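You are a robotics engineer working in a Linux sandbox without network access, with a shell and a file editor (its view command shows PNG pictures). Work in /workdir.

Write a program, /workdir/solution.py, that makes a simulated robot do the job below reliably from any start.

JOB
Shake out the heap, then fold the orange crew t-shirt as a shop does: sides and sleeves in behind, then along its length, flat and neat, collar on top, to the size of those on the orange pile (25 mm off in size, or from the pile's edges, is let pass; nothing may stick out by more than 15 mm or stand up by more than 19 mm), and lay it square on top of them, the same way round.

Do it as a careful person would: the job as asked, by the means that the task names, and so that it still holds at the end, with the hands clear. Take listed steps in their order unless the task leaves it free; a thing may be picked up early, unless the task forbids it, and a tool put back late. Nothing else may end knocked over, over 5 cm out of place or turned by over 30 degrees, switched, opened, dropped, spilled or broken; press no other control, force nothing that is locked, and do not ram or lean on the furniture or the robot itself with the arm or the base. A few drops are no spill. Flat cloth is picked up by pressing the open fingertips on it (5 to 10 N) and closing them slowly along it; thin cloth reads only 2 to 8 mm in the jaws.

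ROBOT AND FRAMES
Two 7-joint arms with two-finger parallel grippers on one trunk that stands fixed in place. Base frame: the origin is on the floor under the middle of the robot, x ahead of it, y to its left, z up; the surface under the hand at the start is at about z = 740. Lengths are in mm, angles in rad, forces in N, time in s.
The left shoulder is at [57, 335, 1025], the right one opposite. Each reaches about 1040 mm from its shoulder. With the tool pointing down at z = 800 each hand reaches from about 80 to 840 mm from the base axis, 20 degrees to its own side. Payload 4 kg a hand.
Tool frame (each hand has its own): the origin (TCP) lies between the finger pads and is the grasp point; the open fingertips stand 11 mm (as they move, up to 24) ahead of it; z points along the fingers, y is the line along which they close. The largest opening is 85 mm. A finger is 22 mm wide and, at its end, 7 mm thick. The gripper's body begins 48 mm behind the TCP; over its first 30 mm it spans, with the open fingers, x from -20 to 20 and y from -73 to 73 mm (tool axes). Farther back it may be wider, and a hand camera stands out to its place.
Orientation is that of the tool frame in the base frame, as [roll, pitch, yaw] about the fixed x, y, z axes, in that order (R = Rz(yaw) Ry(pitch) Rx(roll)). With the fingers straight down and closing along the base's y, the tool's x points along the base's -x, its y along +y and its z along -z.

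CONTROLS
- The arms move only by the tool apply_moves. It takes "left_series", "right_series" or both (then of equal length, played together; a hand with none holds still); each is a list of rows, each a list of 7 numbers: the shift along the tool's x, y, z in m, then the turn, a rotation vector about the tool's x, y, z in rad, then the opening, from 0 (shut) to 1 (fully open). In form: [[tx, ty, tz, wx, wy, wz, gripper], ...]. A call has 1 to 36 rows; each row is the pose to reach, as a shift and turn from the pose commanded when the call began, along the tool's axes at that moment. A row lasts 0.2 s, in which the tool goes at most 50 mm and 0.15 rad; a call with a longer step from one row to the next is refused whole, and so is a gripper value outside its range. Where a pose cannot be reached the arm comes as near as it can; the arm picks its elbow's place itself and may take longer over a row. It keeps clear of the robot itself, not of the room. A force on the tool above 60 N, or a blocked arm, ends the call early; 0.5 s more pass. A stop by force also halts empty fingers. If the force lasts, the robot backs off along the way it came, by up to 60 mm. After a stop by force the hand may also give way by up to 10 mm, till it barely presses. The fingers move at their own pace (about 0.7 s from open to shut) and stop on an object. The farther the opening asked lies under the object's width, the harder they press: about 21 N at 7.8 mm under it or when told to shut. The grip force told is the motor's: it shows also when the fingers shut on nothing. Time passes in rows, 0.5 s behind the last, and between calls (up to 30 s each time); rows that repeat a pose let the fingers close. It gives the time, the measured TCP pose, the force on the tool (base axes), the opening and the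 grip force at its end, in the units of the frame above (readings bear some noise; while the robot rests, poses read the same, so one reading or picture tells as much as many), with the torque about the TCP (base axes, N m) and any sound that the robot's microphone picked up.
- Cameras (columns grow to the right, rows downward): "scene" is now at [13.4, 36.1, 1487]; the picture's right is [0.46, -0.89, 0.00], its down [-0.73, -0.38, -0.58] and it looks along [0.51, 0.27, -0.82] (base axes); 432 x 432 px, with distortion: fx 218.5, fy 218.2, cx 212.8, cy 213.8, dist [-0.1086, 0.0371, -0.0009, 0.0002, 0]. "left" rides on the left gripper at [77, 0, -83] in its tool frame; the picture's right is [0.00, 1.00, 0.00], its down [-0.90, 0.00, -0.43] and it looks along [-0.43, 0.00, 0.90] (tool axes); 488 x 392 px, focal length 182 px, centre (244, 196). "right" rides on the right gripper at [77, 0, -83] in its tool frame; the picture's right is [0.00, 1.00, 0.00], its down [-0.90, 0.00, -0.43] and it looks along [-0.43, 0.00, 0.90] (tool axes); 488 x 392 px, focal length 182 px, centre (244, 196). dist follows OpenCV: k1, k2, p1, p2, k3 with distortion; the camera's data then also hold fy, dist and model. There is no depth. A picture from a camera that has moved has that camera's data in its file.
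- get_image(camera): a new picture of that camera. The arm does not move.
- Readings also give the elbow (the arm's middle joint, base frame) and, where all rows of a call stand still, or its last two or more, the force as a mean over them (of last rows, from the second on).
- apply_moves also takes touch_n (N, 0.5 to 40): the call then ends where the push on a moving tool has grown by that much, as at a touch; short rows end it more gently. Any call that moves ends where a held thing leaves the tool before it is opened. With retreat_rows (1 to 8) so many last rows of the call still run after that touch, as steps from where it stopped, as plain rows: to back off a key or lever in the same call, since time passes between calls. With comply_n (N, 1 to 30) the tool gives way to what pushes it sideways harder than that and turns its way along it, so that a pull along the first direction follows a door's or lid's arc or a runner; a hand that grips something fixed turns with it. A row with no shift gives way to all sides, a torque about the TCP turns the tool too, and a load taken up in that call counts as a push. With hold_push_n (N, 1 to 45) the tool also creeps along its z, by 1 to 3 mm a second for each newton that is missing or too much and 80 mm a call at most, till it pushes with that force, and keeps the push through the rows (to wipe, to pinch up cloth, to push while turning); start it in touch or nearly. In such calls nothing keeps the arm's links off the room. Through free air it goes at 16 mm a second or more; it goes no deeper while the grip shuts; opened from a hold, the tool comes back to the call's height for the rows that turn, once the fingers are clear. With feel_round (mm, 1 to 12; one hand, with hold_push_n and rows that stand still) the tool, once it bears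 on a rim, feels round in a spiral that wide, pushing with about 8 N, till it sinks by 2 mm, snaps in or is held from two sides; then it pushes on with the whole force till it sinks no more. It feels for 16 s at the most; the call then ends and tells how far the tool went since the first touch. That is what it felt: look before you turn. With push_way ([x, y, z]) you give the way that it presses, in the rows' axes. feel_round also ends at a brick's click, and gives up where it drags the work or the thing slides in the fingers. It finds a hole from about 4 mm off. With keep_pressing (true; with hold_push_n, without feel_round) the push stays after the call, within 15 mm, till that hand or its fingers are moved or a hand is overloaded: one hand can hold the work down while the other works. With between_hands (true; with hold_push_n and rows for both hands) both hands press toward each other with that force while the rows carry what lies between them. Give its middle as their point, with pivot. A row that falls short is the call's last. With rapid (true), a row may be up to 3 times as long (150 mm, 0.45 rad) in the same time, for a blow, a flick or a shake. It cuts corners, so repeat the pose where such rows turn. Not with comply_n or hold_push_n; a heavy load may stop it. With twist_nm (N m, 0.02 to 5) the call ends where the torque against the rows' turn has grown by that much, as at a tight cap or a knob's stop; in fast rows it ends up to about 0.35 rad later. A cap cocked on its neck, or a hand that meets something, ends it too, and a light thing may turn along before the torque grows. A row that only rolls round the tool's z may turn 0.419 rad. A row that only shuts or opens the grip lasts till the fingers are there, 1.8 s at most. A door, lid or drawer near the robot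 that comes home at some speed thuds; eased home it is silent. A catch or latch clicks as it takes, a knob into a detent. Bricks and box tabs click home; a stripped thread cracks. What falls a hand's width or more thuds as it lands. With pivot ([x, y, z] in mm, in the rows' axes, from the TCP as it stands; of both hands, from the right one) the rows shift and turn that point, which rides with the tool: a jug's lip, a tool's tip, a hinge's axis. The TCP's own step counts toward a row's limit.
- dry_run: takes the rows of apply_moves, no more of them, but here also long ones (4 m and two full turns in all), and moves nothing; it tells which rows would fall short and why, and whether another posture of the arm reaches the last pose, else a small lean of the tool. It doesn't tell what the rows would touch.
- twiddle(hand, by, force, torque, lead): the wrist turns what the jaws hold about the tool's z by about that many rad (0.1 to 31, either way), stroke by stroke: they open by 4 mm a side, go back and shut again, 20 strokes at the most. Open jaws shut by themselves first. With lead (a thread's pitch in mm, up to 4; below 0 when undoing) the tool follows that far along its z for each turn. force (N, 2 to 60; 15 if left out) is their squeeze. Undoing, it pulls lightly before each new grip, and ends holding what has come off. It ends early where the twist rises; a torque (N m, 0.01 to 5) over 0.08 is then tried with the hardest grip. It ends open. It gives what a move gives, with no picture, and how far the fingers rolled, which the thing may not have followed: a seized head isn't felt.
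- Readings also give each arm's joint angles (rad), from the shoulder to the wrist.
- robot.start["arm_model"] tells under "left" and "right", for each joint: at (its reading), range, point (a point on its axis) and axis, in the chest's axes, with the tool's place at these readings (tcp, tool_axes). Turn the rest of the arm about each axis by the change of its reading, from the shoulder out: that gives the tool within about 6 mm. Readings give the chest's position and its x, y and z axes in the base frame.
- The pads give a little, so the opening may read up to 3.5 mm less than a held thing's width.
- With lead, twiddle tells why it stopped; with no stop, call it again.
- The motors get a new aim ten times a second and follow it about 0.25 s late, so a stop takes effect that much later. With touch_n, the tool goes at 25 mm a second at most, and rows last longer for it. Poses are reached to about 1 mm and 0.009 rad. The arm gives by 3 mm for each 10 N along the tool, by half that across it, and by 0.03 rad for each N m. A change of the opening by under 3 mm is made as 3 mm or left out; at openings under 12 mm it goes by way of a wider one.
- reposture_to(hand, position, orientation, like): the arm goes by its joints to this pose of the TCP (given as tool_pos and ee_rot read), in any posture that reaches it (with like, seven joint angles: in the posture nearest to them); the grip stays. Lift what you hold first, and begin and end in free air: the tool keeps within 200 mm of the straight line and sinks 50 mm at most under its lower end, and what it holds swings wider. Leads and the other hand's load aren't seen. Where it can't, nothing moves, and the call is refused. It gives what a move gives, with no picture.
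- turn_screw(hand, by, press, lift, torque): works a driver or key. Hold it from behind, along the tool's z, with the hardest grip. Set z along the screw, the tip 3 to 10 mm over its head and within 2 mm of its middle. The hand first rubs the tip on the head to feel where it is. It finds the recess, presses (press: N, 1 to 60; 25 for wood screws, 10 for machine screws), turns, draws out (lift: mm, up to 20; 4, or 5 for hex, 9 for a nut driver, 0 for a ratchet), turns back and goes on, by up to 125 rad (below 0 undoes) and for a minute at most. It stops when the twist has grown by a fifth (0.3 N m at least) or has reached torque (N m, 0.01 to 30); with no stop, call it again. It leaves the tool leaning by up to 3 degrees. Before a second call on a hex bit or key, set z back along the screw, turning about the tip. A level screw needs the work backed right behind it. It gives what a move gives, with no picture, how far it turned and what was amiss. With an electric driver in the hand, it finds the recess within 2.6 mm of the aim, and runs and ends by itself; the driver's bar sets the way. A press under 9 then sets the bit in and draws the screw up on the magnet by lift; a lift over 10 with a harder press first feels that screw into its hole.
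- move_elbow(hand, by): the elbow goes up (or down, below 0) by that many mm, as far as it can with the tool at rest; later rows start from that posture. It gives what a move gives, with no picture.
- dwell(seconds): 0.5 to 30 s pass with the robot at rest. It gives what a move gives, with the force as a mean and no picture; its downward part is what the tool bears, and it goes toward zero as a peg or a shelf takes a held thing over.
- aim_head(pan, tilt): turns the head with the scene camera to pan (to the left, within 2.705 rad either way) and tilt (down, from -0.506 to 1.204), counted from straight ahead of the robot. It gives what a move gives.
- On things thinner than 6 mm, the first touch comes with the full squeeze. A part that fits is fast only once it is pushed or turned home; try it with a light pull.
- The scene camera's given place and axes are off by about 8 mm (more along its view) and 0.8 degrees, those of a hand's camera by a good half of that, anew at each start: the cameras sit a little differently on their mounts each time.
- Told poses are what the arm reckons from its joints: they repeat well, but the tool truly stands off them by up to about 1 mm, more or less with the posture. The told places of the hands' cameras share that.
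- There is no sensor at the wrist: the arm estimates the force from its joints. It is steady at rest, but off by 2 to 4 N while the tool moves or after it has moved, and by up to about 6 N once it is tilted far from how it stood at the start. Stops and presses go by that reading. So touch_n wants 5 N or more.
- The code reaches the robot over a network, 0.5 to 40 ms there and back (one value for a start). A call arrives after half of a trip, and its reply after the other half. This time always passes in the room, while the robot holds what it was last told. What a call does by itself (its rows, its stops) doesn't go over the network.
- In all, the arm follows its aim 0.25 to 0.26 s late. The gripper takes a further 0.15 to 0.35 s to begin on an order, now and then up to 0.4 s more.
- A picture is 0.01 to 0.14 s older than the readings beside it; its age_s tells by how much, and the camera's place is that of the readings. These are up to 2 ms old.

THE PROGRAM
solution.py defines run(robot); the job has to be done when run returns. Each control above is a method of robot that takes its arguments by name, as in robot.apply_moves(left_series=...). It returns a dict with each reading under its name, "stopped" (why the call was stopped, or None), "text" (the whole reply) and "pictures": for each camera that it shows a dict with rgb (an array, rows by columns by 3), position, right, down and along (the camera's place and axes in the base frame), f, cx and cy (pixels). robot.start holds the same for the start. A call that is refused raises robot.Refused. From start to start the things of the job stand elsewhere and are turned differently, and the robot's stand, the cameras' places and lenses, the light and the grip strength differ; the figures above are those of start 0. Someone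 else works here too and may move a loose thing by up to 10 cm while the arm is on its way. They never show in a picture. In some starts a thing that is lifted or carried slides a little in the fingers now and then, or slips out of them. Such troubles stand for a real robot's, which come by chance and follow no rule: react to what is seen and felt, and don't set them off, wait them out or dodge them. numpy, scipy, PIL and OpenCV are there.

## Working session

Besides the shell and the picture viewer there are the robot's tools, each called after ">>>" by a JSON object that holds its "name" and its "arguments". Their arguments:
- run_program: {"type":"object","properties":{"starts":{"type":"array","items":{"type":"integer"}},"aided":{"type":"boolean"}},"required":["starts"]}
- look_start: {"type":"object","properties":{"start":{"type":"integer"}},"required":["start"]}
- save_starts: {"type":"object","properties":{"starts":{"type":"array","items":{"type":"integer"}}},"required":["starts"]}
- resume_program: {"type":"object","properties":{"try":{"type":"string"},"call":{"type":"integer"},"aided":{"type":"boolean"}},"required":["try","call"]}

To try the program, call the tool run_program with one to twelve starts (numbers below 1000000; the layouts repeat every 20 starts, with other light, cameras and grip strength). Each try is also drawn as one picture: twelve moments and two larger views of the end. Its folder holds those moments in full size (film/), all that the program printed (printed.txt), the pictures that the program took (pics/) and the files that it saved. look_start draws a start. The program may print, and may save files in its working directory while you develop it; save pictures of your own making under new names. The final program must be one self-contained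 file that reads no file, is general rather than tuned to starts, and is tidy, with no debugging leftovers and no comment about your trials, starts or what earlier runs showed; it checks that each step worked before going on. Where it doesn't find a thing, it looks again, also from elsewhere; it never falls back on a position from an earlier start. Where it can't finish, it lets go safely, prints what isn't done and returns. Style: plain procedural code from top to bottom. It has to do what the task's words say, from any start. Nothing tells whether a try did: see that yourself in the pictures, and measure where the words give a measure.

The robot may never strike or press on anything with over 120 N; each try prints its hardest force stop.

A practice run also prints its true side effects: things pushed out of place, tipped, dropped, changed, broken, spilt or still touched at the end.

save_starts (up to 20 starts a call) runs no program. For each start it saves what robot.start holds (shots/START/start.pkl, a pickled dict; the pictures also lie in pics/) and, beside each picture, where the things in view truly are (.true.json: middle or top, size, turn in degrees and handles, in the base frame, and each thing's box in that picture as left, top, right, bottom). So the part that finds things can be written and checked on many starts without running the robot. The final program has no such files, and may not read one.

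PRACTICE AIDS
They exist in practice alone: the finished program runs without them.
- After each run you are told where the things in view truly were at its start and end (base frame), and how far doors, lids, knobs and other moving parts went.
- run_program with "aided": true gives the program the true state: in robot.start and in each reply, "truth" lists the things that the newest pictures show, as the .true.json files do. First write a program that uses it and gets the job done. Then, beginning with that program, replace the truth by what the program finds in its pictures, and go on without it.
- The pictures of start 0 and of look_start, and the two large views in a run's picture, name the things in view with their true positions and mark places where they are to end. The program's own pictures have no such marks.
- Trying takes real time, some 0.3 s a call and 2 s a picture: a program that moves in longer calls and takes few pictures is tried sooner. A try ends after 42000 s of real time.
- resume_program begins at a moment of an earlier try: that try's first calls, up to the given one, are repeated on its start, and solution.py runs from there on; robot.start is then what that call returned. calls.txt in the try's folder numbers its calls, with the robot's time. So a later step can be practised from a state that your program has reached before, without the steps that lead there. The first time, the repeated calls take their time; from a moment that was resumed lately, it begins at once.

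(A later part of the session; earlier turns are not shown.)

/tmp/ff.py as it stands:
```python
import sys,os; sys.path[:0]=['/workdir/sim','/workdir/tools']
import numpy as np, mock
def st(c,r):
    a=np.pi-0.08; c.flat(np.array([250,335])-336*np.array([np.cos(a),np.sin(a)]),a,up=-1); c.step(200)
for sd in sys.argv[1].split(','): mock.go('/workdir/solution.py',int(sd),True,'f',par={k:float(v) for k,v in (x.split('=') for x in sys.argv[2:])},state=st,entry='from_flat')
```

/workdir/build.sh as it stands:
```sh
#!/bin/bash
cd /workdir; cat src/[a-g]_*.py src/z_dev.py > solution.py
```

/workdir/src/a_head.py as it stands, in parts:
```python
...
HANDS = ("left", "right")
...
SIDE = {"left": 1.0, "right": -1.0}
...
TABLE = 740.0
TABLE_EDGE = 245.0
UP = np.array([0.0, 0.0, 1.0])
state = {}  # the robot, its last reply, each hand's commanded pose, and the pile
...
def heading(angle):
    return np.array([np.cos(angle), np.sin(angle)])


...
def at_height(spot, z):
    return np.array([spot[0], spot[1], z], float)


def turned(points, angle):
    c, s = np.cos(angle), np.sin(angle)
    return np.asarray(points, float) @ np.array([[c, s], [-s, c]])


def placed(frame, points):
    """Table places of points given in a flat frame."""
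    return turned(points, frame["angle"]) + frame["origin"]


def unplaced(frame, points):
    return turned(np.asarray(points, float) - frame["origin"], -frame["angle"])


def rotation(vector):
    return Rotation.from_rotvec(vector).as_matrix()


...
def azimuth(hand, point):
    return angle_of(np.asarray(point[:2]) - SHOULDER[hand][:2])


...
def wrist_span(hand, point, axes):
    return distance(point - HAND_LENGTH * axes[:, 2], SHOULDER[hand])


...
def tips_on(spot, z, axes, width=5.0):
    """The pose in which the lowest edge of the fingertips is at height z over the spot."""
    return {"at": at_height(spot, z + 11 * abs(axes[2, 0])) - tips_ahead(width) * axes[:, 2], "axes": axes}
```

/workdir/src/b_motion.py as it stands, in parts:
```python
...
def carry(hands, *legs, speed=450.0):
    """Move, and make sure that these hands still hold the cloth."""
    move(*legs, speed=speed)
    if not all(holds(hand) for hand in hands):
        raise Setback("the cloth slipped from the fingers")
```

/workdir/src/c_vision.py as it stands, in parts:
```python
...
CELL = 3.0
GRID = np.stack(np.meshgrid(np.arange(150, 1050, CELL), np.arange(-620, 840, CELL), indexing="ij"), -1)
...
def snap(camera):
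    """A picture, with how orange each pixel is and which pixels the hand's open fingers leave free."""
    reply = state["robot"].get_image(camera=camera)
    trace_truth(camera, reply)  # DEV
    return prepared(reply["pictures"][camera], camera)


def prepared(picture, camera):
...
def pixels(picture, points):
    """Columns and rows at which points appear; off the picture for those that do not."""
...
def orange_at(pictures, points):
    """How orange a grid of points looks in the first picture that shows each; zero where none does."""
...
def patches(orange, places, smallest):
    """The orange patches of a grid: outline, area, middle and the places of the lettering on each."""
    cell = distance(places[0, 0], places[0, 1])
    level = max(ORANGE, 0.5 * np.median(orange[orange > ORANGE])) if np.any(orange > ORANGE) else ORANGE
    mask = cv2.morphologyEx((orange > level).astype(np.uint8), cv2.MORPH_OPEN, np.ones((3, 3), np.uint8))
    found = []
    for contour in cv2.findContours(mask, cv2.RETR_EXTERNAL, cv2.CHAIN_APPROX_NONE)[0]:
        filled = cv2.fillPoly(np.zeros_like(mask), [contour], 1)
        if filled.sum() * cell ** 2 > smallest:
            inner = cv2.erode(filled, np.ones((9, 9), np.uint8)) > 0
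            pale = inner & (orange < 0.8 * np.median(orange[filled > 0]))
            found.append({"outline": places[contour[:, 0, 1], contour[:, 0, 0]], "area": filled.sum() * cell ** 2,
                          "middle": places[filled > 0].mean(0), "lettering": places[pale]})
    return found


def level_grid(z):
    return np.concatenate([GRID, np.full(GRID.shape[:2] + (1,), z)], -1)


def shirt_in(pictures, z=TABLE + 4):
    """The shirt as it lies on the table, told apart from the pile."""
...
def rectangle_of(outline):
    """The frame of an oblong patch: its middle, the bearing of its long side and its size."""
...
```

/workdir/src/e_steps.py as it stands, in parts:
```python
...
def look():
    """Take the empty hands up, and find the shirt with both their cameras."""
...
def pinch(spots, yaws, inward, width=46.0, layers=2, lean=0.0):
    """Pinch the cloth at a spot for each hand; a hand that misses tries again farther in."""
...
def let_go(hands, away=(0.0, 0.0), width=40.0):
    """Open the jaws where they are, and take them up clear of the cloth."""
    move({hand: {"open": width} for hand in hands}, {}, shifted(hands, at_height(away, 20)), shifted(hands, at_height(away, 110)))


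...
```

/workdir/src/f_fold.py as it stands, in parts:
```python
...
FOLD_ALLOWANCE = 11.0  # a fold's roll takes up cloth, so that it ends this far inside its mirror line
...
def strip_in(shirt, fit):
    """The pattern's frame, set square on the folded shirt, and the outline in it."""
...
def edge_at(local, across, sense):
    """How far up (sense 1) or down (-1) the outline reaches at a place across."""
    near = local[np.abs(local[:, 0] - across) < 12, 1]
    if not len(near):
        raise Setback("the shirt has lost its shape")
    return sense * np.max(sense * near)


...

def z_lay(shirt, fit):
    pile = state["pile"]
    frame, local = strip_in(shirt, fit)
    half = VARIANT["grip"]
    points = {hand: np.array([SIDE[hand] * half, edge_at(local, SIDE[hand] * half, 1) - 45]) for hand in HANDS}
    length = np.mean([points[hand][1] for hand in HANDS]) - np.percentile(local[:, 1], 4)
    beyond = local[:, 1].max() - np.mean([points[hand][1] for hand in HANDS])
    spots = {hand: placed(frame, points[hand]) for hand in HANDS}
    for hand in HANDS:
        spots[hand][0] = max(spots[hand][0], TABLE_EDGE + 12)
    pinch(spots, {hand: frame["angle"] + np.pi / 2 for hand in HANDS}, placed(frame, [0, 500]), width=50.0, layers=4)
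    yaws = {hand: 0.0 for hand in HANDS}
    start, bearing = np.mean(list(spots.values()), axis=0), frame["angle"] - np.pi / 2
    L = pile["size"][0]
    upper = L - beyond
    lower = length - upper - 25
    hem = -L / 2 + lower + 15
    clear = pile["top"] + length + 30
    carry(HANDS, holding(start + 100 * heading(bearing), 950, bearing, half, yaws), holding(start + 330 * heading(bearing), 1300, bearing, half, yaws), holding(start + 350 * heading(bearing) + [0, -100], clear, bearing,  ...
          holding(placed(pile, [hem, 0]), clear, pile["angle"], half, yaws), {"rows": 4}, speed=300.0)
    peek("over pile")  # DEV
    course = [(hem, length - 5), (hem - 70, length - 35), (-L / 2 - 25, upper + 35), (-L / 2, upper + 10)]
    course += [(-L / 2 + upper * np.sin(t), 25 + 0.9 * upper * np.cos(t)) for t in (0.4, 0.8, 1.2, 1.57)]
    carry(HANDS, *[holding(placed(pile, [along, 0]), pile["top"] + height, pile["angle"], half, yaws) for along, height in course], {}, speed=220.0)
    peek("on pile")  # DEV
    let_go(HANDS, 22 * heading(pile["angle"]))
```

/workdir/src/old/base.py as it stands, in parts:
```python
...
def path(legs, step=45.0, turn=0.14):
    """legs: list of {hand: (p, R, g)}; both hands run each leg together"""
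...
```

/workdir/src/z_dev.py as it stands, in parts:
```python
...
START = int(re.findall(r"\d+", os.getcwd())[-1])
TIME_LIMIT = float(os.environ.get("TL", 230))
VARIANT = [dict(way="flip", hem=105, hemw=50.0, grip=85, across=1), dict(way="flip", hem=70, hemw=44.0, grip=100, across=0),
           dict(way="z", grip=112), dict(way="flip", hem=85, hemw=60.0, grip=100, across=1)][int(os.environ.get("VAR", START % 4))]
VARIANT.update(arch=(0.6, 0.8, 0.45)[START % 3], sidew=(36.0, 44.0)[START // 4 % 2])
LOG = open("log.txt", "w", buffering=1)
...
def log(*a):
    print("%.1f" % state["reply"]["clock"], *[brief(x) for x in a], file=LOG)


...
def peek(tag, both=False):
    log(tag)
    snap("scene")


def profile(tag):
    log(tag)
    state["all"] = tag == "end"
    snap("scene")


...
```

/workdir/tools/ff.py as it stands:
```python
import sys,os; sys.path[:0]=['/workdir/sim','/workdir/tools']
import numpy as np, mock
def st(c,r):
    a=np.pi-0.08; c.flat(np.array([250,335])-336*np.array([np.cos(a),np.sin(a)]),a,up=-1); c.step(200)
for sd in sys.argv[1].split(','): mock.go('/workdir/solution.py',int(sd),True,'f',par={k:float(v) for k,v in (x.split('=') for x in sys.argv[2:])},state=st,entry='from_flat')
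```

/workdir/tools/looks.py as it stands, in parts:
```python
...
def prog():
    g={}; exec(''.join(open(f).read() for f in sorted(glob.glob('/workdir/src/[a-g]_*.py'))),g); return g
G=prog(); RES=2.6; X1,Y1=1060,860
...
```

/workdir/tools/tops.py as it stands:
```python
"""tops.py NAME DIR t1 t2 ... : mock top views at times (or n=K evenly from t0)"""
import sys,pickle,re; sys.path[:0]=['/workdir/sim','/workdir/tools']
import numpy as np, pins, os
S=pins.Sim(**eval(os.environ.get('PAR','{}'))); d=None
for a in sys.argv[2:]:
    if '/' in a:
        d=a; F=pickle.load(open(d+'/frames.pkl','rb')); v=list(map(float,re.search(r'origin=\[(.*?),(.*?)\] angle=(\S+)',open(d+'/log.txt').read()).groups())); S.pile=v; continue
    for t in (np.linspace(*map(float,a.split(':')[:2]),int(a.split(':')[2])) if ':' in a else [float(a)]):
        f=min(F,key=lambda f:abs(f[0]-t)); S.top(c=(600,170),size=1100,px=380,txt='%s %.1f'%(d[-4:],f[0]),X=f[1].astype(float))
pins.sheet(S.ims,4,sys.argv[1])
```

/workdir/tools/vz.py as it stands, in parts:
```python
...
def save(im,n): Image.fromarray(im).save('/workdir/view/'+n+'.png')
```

View /workdir/view/sd.png

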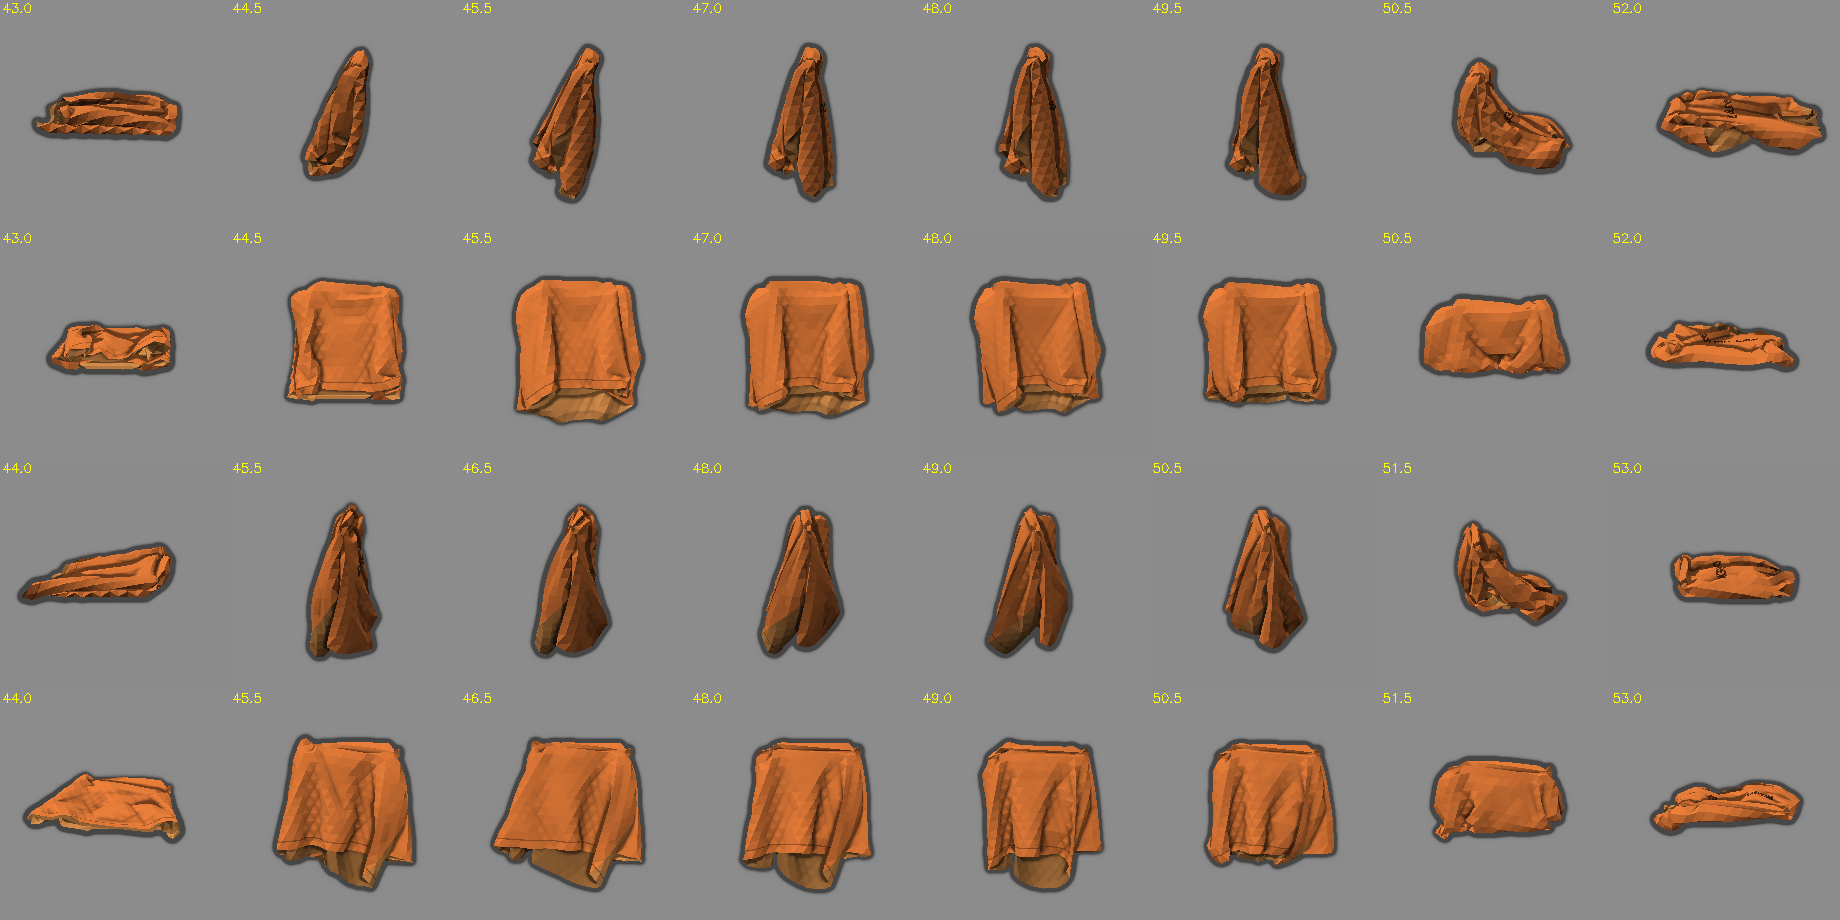

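```bash
cd /workdir; for i in 0 1; do ./lg.sh local/m_$i | grep -v "lenient"; done; python3 - <<'E'
def sub(f,a,b,n=1):
    s=open(f).read(); assert a in s,(f,a); open(f,'w').write(s.replace(a,b,n))
s=open('src/f_fold.py').read()
a=s.index('def z_lay')
s=s[:a]+'''def hem_seen(frame):
    """Where the head's camera sees the strip's hem, along the frame."""
    local = unplaced(frame, shirt_in([snap("scene")])["outline"])
    return np.median([edge_at(local, across, -1) for across in (-70, -35, 0, 35, 70)])


def fold_collar_over(shirt, fit):
    """Lift the strip by its shoulders, draw it nearer, and fold it over its lower part with the front up."""
    frame, local = strip_in(shirt, fit)
    half, across, bearing = VARIANT["shoulder"], VARIANT["across"], frame["angle"] - np.pi / 2
    points = {hand: np.array([SIDE[hand] * half, edge_at(local, SIDE[hand] * half, 1) - (32 if across else 40)]) for hand in HANDS}
    crease = local[:, 1].max() - state["pile"]["size"][0] - FOLD_ALLOWANCE - 6
    spots = {hand: np.maximum(placed(frame, points[hand]), [TABLE_EDGE + 22, -999]) for hand in HANDS}
    points = {hand: unplaced(frame, spots[hand]) for hand in HANDS}
    hem = hem_seen(frame)
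    pinch(spots, {hand: bearing - SIDE[hand] * (1.55 if across else 0.0) for hand in HANDS}, placed(frame, [0, 500]),
          width=54.0 if across else 44.0, layers=3)
    axes = {hand: state[hand]["axes"] for hand in HANDS}

    def over(back, z, lean):
        return {hand: tips_on(placed(frame, points[hand] + [0, back]), TABLE + z, rotation(lean * np.array([0, -1, 0])) @ axes[hand]) for hand in HANDS}

    carry(HANDS, over(10, 120, -0.25), over(15, 290, -0.1), {}, speed=250.0)
    drawn = hem_seen(frame) - hem
    upper = np.mean([points[hand][1] for hand in HANDS]) - crease
    log("drawn", drawn, upper)  # DEV
    carry(HANDS, *[over(drawn - upper * (1 + np.sin(phase)), 26 + 0.88 * upper * np.cos(phase), 0.3 * phase) for phase in (-0.2, 0.3, 0.7, 1.0, 1.3, 1.57)], {}, speed=350.0)
    peek("collar down")  # DEV
    let_go(HANDS, 25 * heading(bearing), 36.0)


def draw_onto_pile(shirt):
    """Take the packet by its right edge, and draw it sideways onto the pile."""
    pile, packet = state["pile"], rectangle_of(shirt["outline"])
    log("packet", packet)  # DEV
    across = VARIANT["edge"]
    inset = 16 if across else 22
    points = {"left": np.array([-packet["size"][0] / 2 + 38, -packet["size"][1] / 2 + inset]),
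              "right": np.array([packet["size"][0] / 2 - 115, -packet["size"][1] / 2 + inset])}
    yaws = {"left": packet["angle"] - (0.0 if across else 1.5), "right": packet["angle"] + (0.0 if across else 1.5)}
    pinch({hand: placed(packet, points[hand]) for hand in HANDS}, yaws, packet["origin"], width=60.0 if across else 48.0, layers=7, lean=0.0 if across else 0.4)
    first = {hand: state[hand]["axes"] for hand in HANDS}
    legs = []
    for share, z in ((0.02, TABLE + 60), (0.12, pile["top"] + 50), (0.4, pile["top"] + 55), (0.7, pile["top"] + 50), (0.93, pile["top"] + 35), (1.0, pile["top"] + 14)):
        frame = {"origin": packet["origin"] + np.array([min(1.0, 2 * share), share]) * (pile["origin"] - packet["origin"]),
                 "angle": packet["angle"] + min(1.0, 1.5 * share) * (pile["angle"] - packet["angle"])}
        leg = {}
        for hand in HANDS:
            spot = placed(frame, points[hand])
            away = azimuth(hand, spot)
            choices = [rotation(lean * np.array([np.sin(away), -np.cos(away), 0])) @ rotation((frame["angle"] - packet["angle"]) * UP) @ first[hand] for lean in np.arange(0, 1.05, 0.05)]
            leg[hand] = tips_on(spot, z, min(choices, key=lambda axes: max(wrist_span(hand, at_height(spot, z), axes), 620)))
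        legs.append(leg)
    carry(HANDS, *legs, {}, speed=250.0)
    peek("on pile")  # DEV
    let_go(HANDS, turned([0, -8], pile["angle"]), 50.0)
'''
open('src/f_fold.py','w').write(s)
sub('src/g_run.py','''        z_lay(shirt, fit)
''','''        fold_collar_over(shirt, fit)
        shirt = look()
        profile("packet")  # DEV
        draw_onto_pile(shirt)
''')
s=open('src/z_dev.py').read()
a=s.index('VARIANT = '); b=s.index('VARIANT.update')
s=s[:a]+'''VARIANT = [dict(way="flip", hem=105, hemw=50.0, grip=100, across=1), dict(way="z", shoulder=110, across=1, edge=1),
           dict(way="z", shoulder=112, across=0, edge=0), dict(way="z", shoulder=110, across=1, edge=0)][int(os.environ.get("VAR", START % 4))]
'''+s[b:]
open('src/z_dev.py','w').write(s)
E
./build.sh; export OMP_NUM_THREADS=1; python3 /tmp/ff.py 1 & python3 /tmp/ff.py 2; wait; for i in 1 2; do ./lg.sh local/f_$i | grep -v "repose\|lenient"; done
```

```text
4.9 pile {origin=[587,-196] angle=-0.03 size=[364,280] top=779}
6.4 FIT {score=377 origin=[1001,181] angle=1.03 ink=0.00 face=0 area=61 neck=0.00 sh=[0.35,0.00] sl=[0.63,0.00] side=[0.08,0.00] hem=[0.00,0.00]}
7.7 pinch {right=[408,379]} 50
15.1 hang right 713
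18.0 pinch {left=[666,201]} 50
26.3 span 603 715 715
28.8 depth 390
36.1 FIT {score=786 origin=[1029,601] angle=2.39 ink=0.00 face=0 area=195 neck=0.90 sh=[0.11,0.98] sl=[0.07,0.70] side=[0.00,0.18] hem=[0.00,0.18]}
36.1 pinch {left=[466,307] right=[768,23]} 46
44.1 span 364 474 424
54.4 FIT {score=702 origin=[366,270] angle=-1.50 ink=2232 face=1 area=275 neck=0.00 sh=[0.00,0.00] sl=[0.22,0.01] side=[0.93,0.18] hem=[0.97,0.02]}
55.5 pinch {right=[457,71]} 50
62.3 hang right 717
65.2 pinch {left=[718,183]} 50
4.9 pile {origin=[664,-253] angle=0.23 size=[363,281] top=779}
6.4 FIT {score=423 origin=[960,57] angle=0.97 ink=0.00 face=0 area=71 neck=0.43 sh=[0.81,0.00] sl=[0.28,0.00] side=[0.00,0.00] hem=[0.00,0.00]}
7.5 pinch {right=[351,104]} 50
14.3 hang right 741
17.2 pinch {left=[712,28]} 50
24.5 span 631 715 644
26.8 depth 354
33.9 FIT {score=1270 origin=[974,556] angle=2.31 ink=0.00 face=0 area=216 neck=0.90 sh=[0.95,0.94] sl=[0.07,0.96] side=[0.00,0.70] hem=[0.00,0.11]}
33.9 pinch {left=[391,305] right=[670,-0.92]} 46
41.5 span 364 474 414
51.9 FIT {score=785 origin=[275,260] angle=-1.59 ink=0.00 face=-1 area=289 neck=0.79 sh=[0.77,0.12] sl=[0.35,0.11] side=[0.35,0.50] hem=[0.00,0.02]}
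53.0 pinch {right=[401,4.91]} 50
60.0 hang right 713
62.9 pinch {left=[591,190]} 50
71.0 span 603 715 714
72.9 depth 486
4.9 pile {origin=[664,-253] angle=0.23 size=[363,281] top=779}
6.4 FIT {score=2208 origin=[921,282] angle=1.49 ink=0.00 face=None area=348 neck=0.88 sh=[0.96,0.96] sl=[0.94,0.95] side=[0.92,0.91] hem=[0.93,0.90]}
6.4 side 1 {right=[282,530] left=[228,27]}
6.4 pinch {left=[912,511] right=[414,604]} 36
12.9 side down
16.2 side -1 {left=[-329,496] right=[-224,28]}
16.2 pinch {left=[402,-8.00] right=[876,61]} 36
22.5 side down
28.3 strip
28.3 strip [[-147,-117],[133,140]] -5.61 662
28.3 pinch {left=[315,449] right=[289,231]} 54
34.0 drawn 183 337
38.2 collar down
44.7 packet
44.7 packet {origin=[684,268] angle=-0.14 size=[390,311]}
44.7 pinch {left=[509,152] right=[743,118]} 60
52.1 on pile
56.8 pat
  [mock] SHORT right 14 0.05 [767. 179. 789.] [ 0.77  1.52  2.37  0.03 -2.04  1.25  0.67]
  [mock] SHORT right 14 0.05 [767. 179. 788.] [ 0.77  1.52  2.36  0.03 -2.04  1.25  0.67]
  [mock] SHORT right 16 0.05 [781. 167. 898.] [ 0.74  1.39  2.35  0.03 -2.04  1.33  0.74]
  [mock] SHORT right 15 0.05 [781. 167. 898.] [ 0.74  1.38  2.36  0.03 -2.05  1.33  0.74]
END t=68 active=44 real=174 maxF=33 {'arms': (-87, 46.6), 'mast': (-26, 42.2), 'table': (31, 8.6), 'wall': (128, 8.8), 'self': (117, 21.0)}
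5.8 pile {origin=[653,-303] angle=0.26 size=[364,282] top=779}
7.3 FIT {score=2202 origin=[925,283] angle=1.49 ink=0.00 face=None area=348 neck=0.87 sh=[0.93,0.97] sl=[0.93,0.94] side=[0.94,0.92] hem=[0.92,0.94]}
7.3 side 1 {right=[278,535] left=[227,25]}
7.3 pinch {left=[918,511] right=[414,604]} 36
13.8 side down
17.1 side -1 {left=[-327,494] right=[-228,27]}
17.1 pinch {left=[405,-2.00] right=[879,58]} 36
23.3 side down
29.2 strip
29.2 strip [[-135,-143],[132,138]] -8 660
29.2 pinch {left=[326,442] right=[306,219]} 44
34.4 drawn 232 332
37.5 collar down
44.1 packet
44.1 packet {origin=[684,303] angle=-0.19 size=[385,280]}
44.1 pinch {left=[510,216] right=[738,172]} 48
52.0 on pile
57.3 pat
  [mock] SHORT right 17 0.05 [751. 183. 903.] [ 0.79  1.37  2.35  0.03 -2.02  1.39 -0.83]
  [mock] SHORT right 16 0.05 [751. 182. 903.] [ 0.79  1.37  2.36  0.03 -2.04  1.4  -0.83]
END t=68 active=51 real=193 maxF=35 {'arms': (60, 8.8), 'mast': (-29, 41.6), 'table': (31, 9.6), 'wall': (122, 9.4), 'self': (99, 21.8)}
```

```bash
cd /workdir; python3 tools/tops.py tp local/f_1 36 38 44 57 local/f_2 35.5 37.5 44 57 local/m_0 36 50 51 54 local/m_1 33 47.5 48.5 52 && echo ok; for i in 0 1; do grep "mock\] pin" local/m_$i/printed.txt | cut -c1-200; done
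```

```text
ok
  [mock] pin right w 3.0 [[228, 582, 1], [228, 582, -1]]
  [mock] pin left w 3.0 [[-255, 49, 0], [-255, 24, 0], [-231, 0, 1], [-206, 0, 1], [-240, 21, 1], [-216, 21, 1], [-228, 42, 1], [-231, 0, -1], [-240, 21, -1], [-216, 21, -1]]
  [mock] pin left w 2.1 [[-204, 582, 1], [-192, 603, 1], [-204, 582, -1], [-192, 603, -1]]
  [mock] pin right w 2.1 [[268, 575, 0], [249, 590, 0], [229, 605, 0], [240, 561, 1], [264, 561, 1], [240, 561, -1], [228, 582, -1]]
  [mock] pin right w 3.0 [[240, 21, 1], [228, 42, 1], [240, 21, -1]]
  [mock] pin left w 3.0 [[-346, 515, 0], [-365, 500, 0], [-352, 478, 1], [-352, 478, -1]]
  [mock] pin left w 2.1 [[-210, 620, 0], [-192, 603, 1], [-192, 603, -1]]
  [mock] pin right w 2.1 [[204, 582, 1], [204, 582, -1]]
  [mock] pin left w 3.0 [[-346, 515, 0], [-324, 499, 1], [-324, 499, -1]]
  [mock] pin right w 3.0 [[255, 0, 0], [231, 0, 1], [216, 21, 1], [231, 0, -1]]
  [mock] pin left w 2.1 [[-229, 605, 0], [-228, 582, 1], [-228, 582, -1]]
  [mock] pin right w 2.1 [[180, 582, 1], [192, 603, 1], [168, 561, -1], [192, 561, -1], [156, 582, -1], [180, 582, -1], [204, 582, -1], [192, 603, -1]]
  [mock] pin right w 3.0 [[311, 414, 1], [325, 435, 1], [338, 457, 1], [352, 478, 1], [365, 500, 0], [288, 436, 1], [300, 457, 1], [324, 499, 1], [352, 478, -1], [324, 499, -1]]
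  [mock] pin left w 3.0 [[-255, 24, 0], [-255, 0, 0], [-231, 0, 1], [-240, 21, 1], [-231, 0, -1], [-240, 21, -1]]
  [mock] pin left w 2.1 [[-192, 603, 1], [-192, 603, -1]]
  [mock] pin right w 2.1 [[229, 605, 0]]
  [mock] pin right w 3.0 [[255, 24, 0], [240, 21, 1], [240, 21, -1]]
  [mock] pin left w 3.0 [[-346, 515, 0], [-352, 478, 1]]
  [mock] pin left w 3.0 [[-326, 530, 0], [-346, 515, 0], [-365, 500, 0], [-324, 499, 1], [-324, 499, -1]]
  [mock] pin right w 3.0 [[255, 0, 0], [255, 24, 0], [240, 21, 1], [240, 21, -1]]
  [mock] pin right w 3.0 [[276, 404, 0], [311, 414, 1], [325, 435, 1], [338, 457, 1], [288, 436, 1]]
```

View /workdir/view/tp.png

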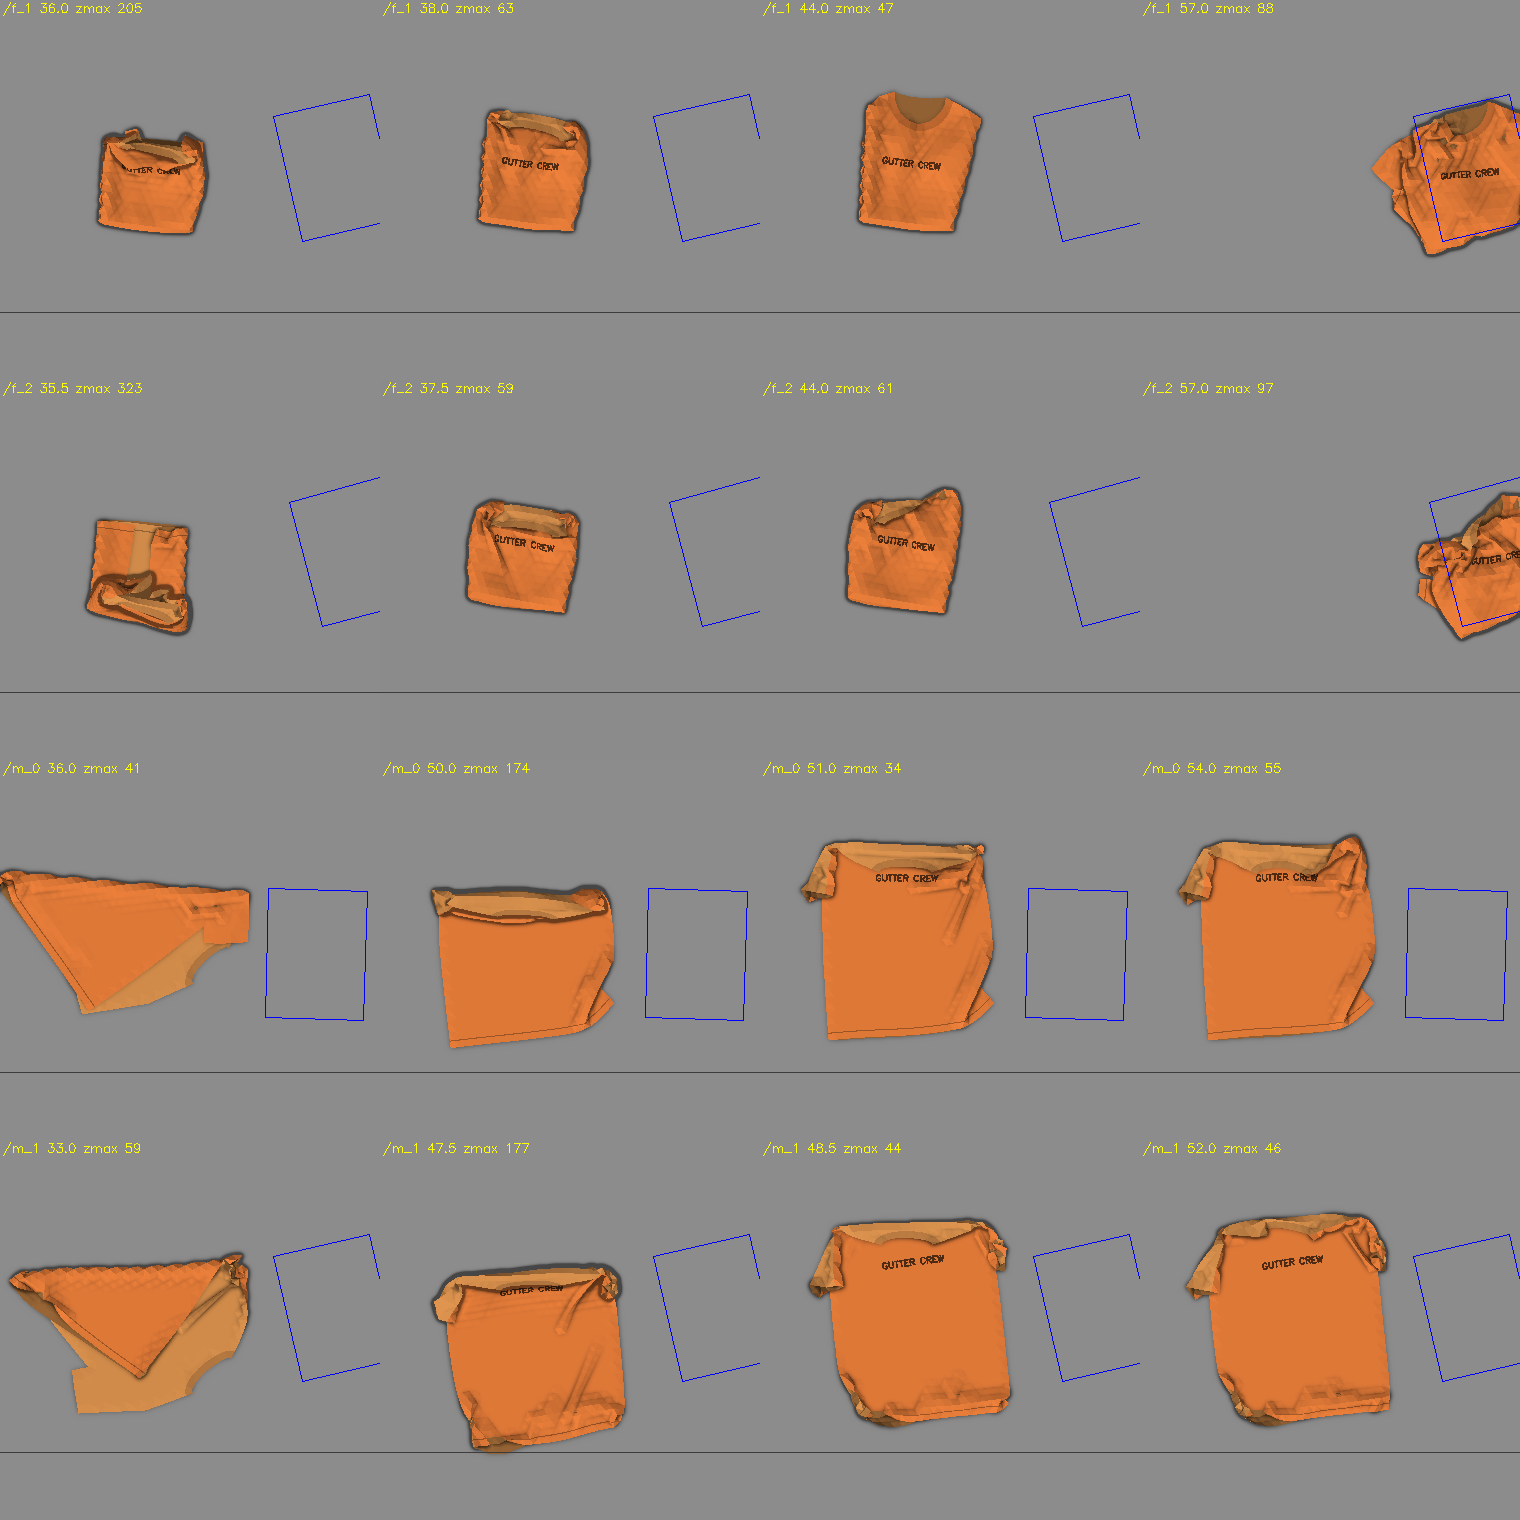

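```bash
cd /workdir; python3 tools/tops.py tp local/f_1 48:52.5:8 local/f_2 47.5:52:8; for i in 1 2; do grep "mock\] pin" local/f_$i/printed.txt | tail -2 | cut -c1-300; done; cat tools/vz.py; cat > /tmp/ink.py <<'E'
import sys,os; sys.path[:0]=['/workdir/sim','/workdir/tools']
import numpy as np, vz, cv2, json
from PIL import Image
g={}; exec(''.join(open('/workdir/src/'+f).read() for f in('a_head.py','c_vision.py','d_fit.py')),g); globals().update(g)
def load(f):
    p={k:(np.array(v) if isinstance(v,list) else v) for k,v in json.load(open(f[:-4]+'.json')).items()}; p['rgb']=np.array(Image.open(f).convert('RGB')); return prepared(p,f.split('_')[-1][:-4])
ims=[]
for f in sys.argv[1:]:
    p=load(f); G=level_grid(744); o=orange_at([p],G); rgb=cv2.remap(p['rgb'],*pixels(p,G),cv2.INTER_LINEAR); v=np.clip(o*400+40,0,255).astype(np.uint8); v=np.dstack([v]*3); w=rgb.copy()
    for P in patches(o,GRID,9000):
        i=((P['lettering']-GRID[0,0])/CELL).round().astype(int); w[i[:,0],i[:,1]]=[0,255,0]
    ims.append(np.hstack([rgb,v,w])[::-1,::-1])
Image.fromarray(np.vstack(ims)).save('/workdir/view/ink.png')
E
python3 /tmp/ink.py runs/005_start101/pics/067_left.png runs/005_start100/pics/055_left.png runs/005_start108/pics/038_left.png $(ls runs/009_start100/pics/*right.png | tail -1)  $(ls runs/009_start102/pics/*right.png | tail -1)
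```

```text
  [mock] pin left w 2.9 [[144, 229, 1], [168, 270, 1], [156, 291, 1], [120, 312, 1], [132, 333, 1], [144, 312, -1], [168, 312, -1], [132, 333, -1]]
  [mock] pin right w 2.9 (21, array([120., 478.,  -1.]), array([352., 561.,   1.]))
  [mock] pin left w 1.8 (27, array([ 72., 229.,  -1.]), array([216., 333.,   1.]))
  [mock] pin right w 1.8 [[120, 520, 1], [144, 520, 1], [108, 540, 1], [132, 540, 1], [156, 540, 1], [204, 540, 1], [120, 561, 1], [144, 561, 1], [132, 540, -1], [204, 540, -1], [144, 561, -1], [168, 561, -1], [192, 561, -1], [216, 561, -1]]
import numpy as np, cv2, pickle, json, glob, os
from PIL import Image
def load(path):
    d=json.load(open(path[:-4]+'.json')); p={k:(np.array(v) if isinstance(v,list) else v) for k,v in d.items()}
    p['rgb']=np.array(Image.open(path).convert('RGB')); return p
def project(p,P):
    d=np.asarray(P,float)-p['position']
    z=d@p['along']; zz=np.where(z>1,z,np.nan); x=d@p['right']/zz; y=d@p['down']/zz
    if p.get('dist') is not None:
        k1,k2,p1,p2,k3=p['dist']; r2=x*x+y*y; g=1+k1*r2+k2*r2*r2+k3*r2**3
        x,y=x*g+2*p1*x*y+p2*(r2+2*x*x), y*g+p1*(r2+2*y*y)+2*p2*x*y
    return np.stack([p['cx']+p['f']*x,p['cy']+p.get('fy',p['f'])*y],-1)
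def ortho(p,z=740,x0=100,x1=1050,y0=-700,y1=950,res=2.0,grid=True):
    xs=np.arange(x1,x0,-res); ys=np.arange(y1,y0,-res)
    X,Y=np.meshgrid(xs,ys,indexing='ij')
    uv=np.nan_to_num(project(p,np.stack([X,Y,np.full_like(X,z)],-1)),nan=-9).astype(np.float32)
    im=cv2.remap(p['rgb'],uv[...,0],uv[...,1],cv2.INTER_CUBIC)
    if grid:
        for x in range(int(np.ceil(x0/100))*100,int(x1),100):
            r=min(int((x1-x)/res),im.shape[0]-1); im[r,::4]=(0,0,255); cv2.putText(im,str(x),(2,r-2),0,.35,(255,255,0),1)
        for y in range(int(np.ceil(y0/100))*100,int(y1),100):
            c=min(int((y1-y)/res),im.shape[1]-1); im[::4,c]=(0,0,255); cv2.putText(im,str(y),(c+2,10),0,.35,(255,255,0),1)
    return im
def save(im,n): Image.fromarray(im).save('/workdir/view/'+n+'.png')
```

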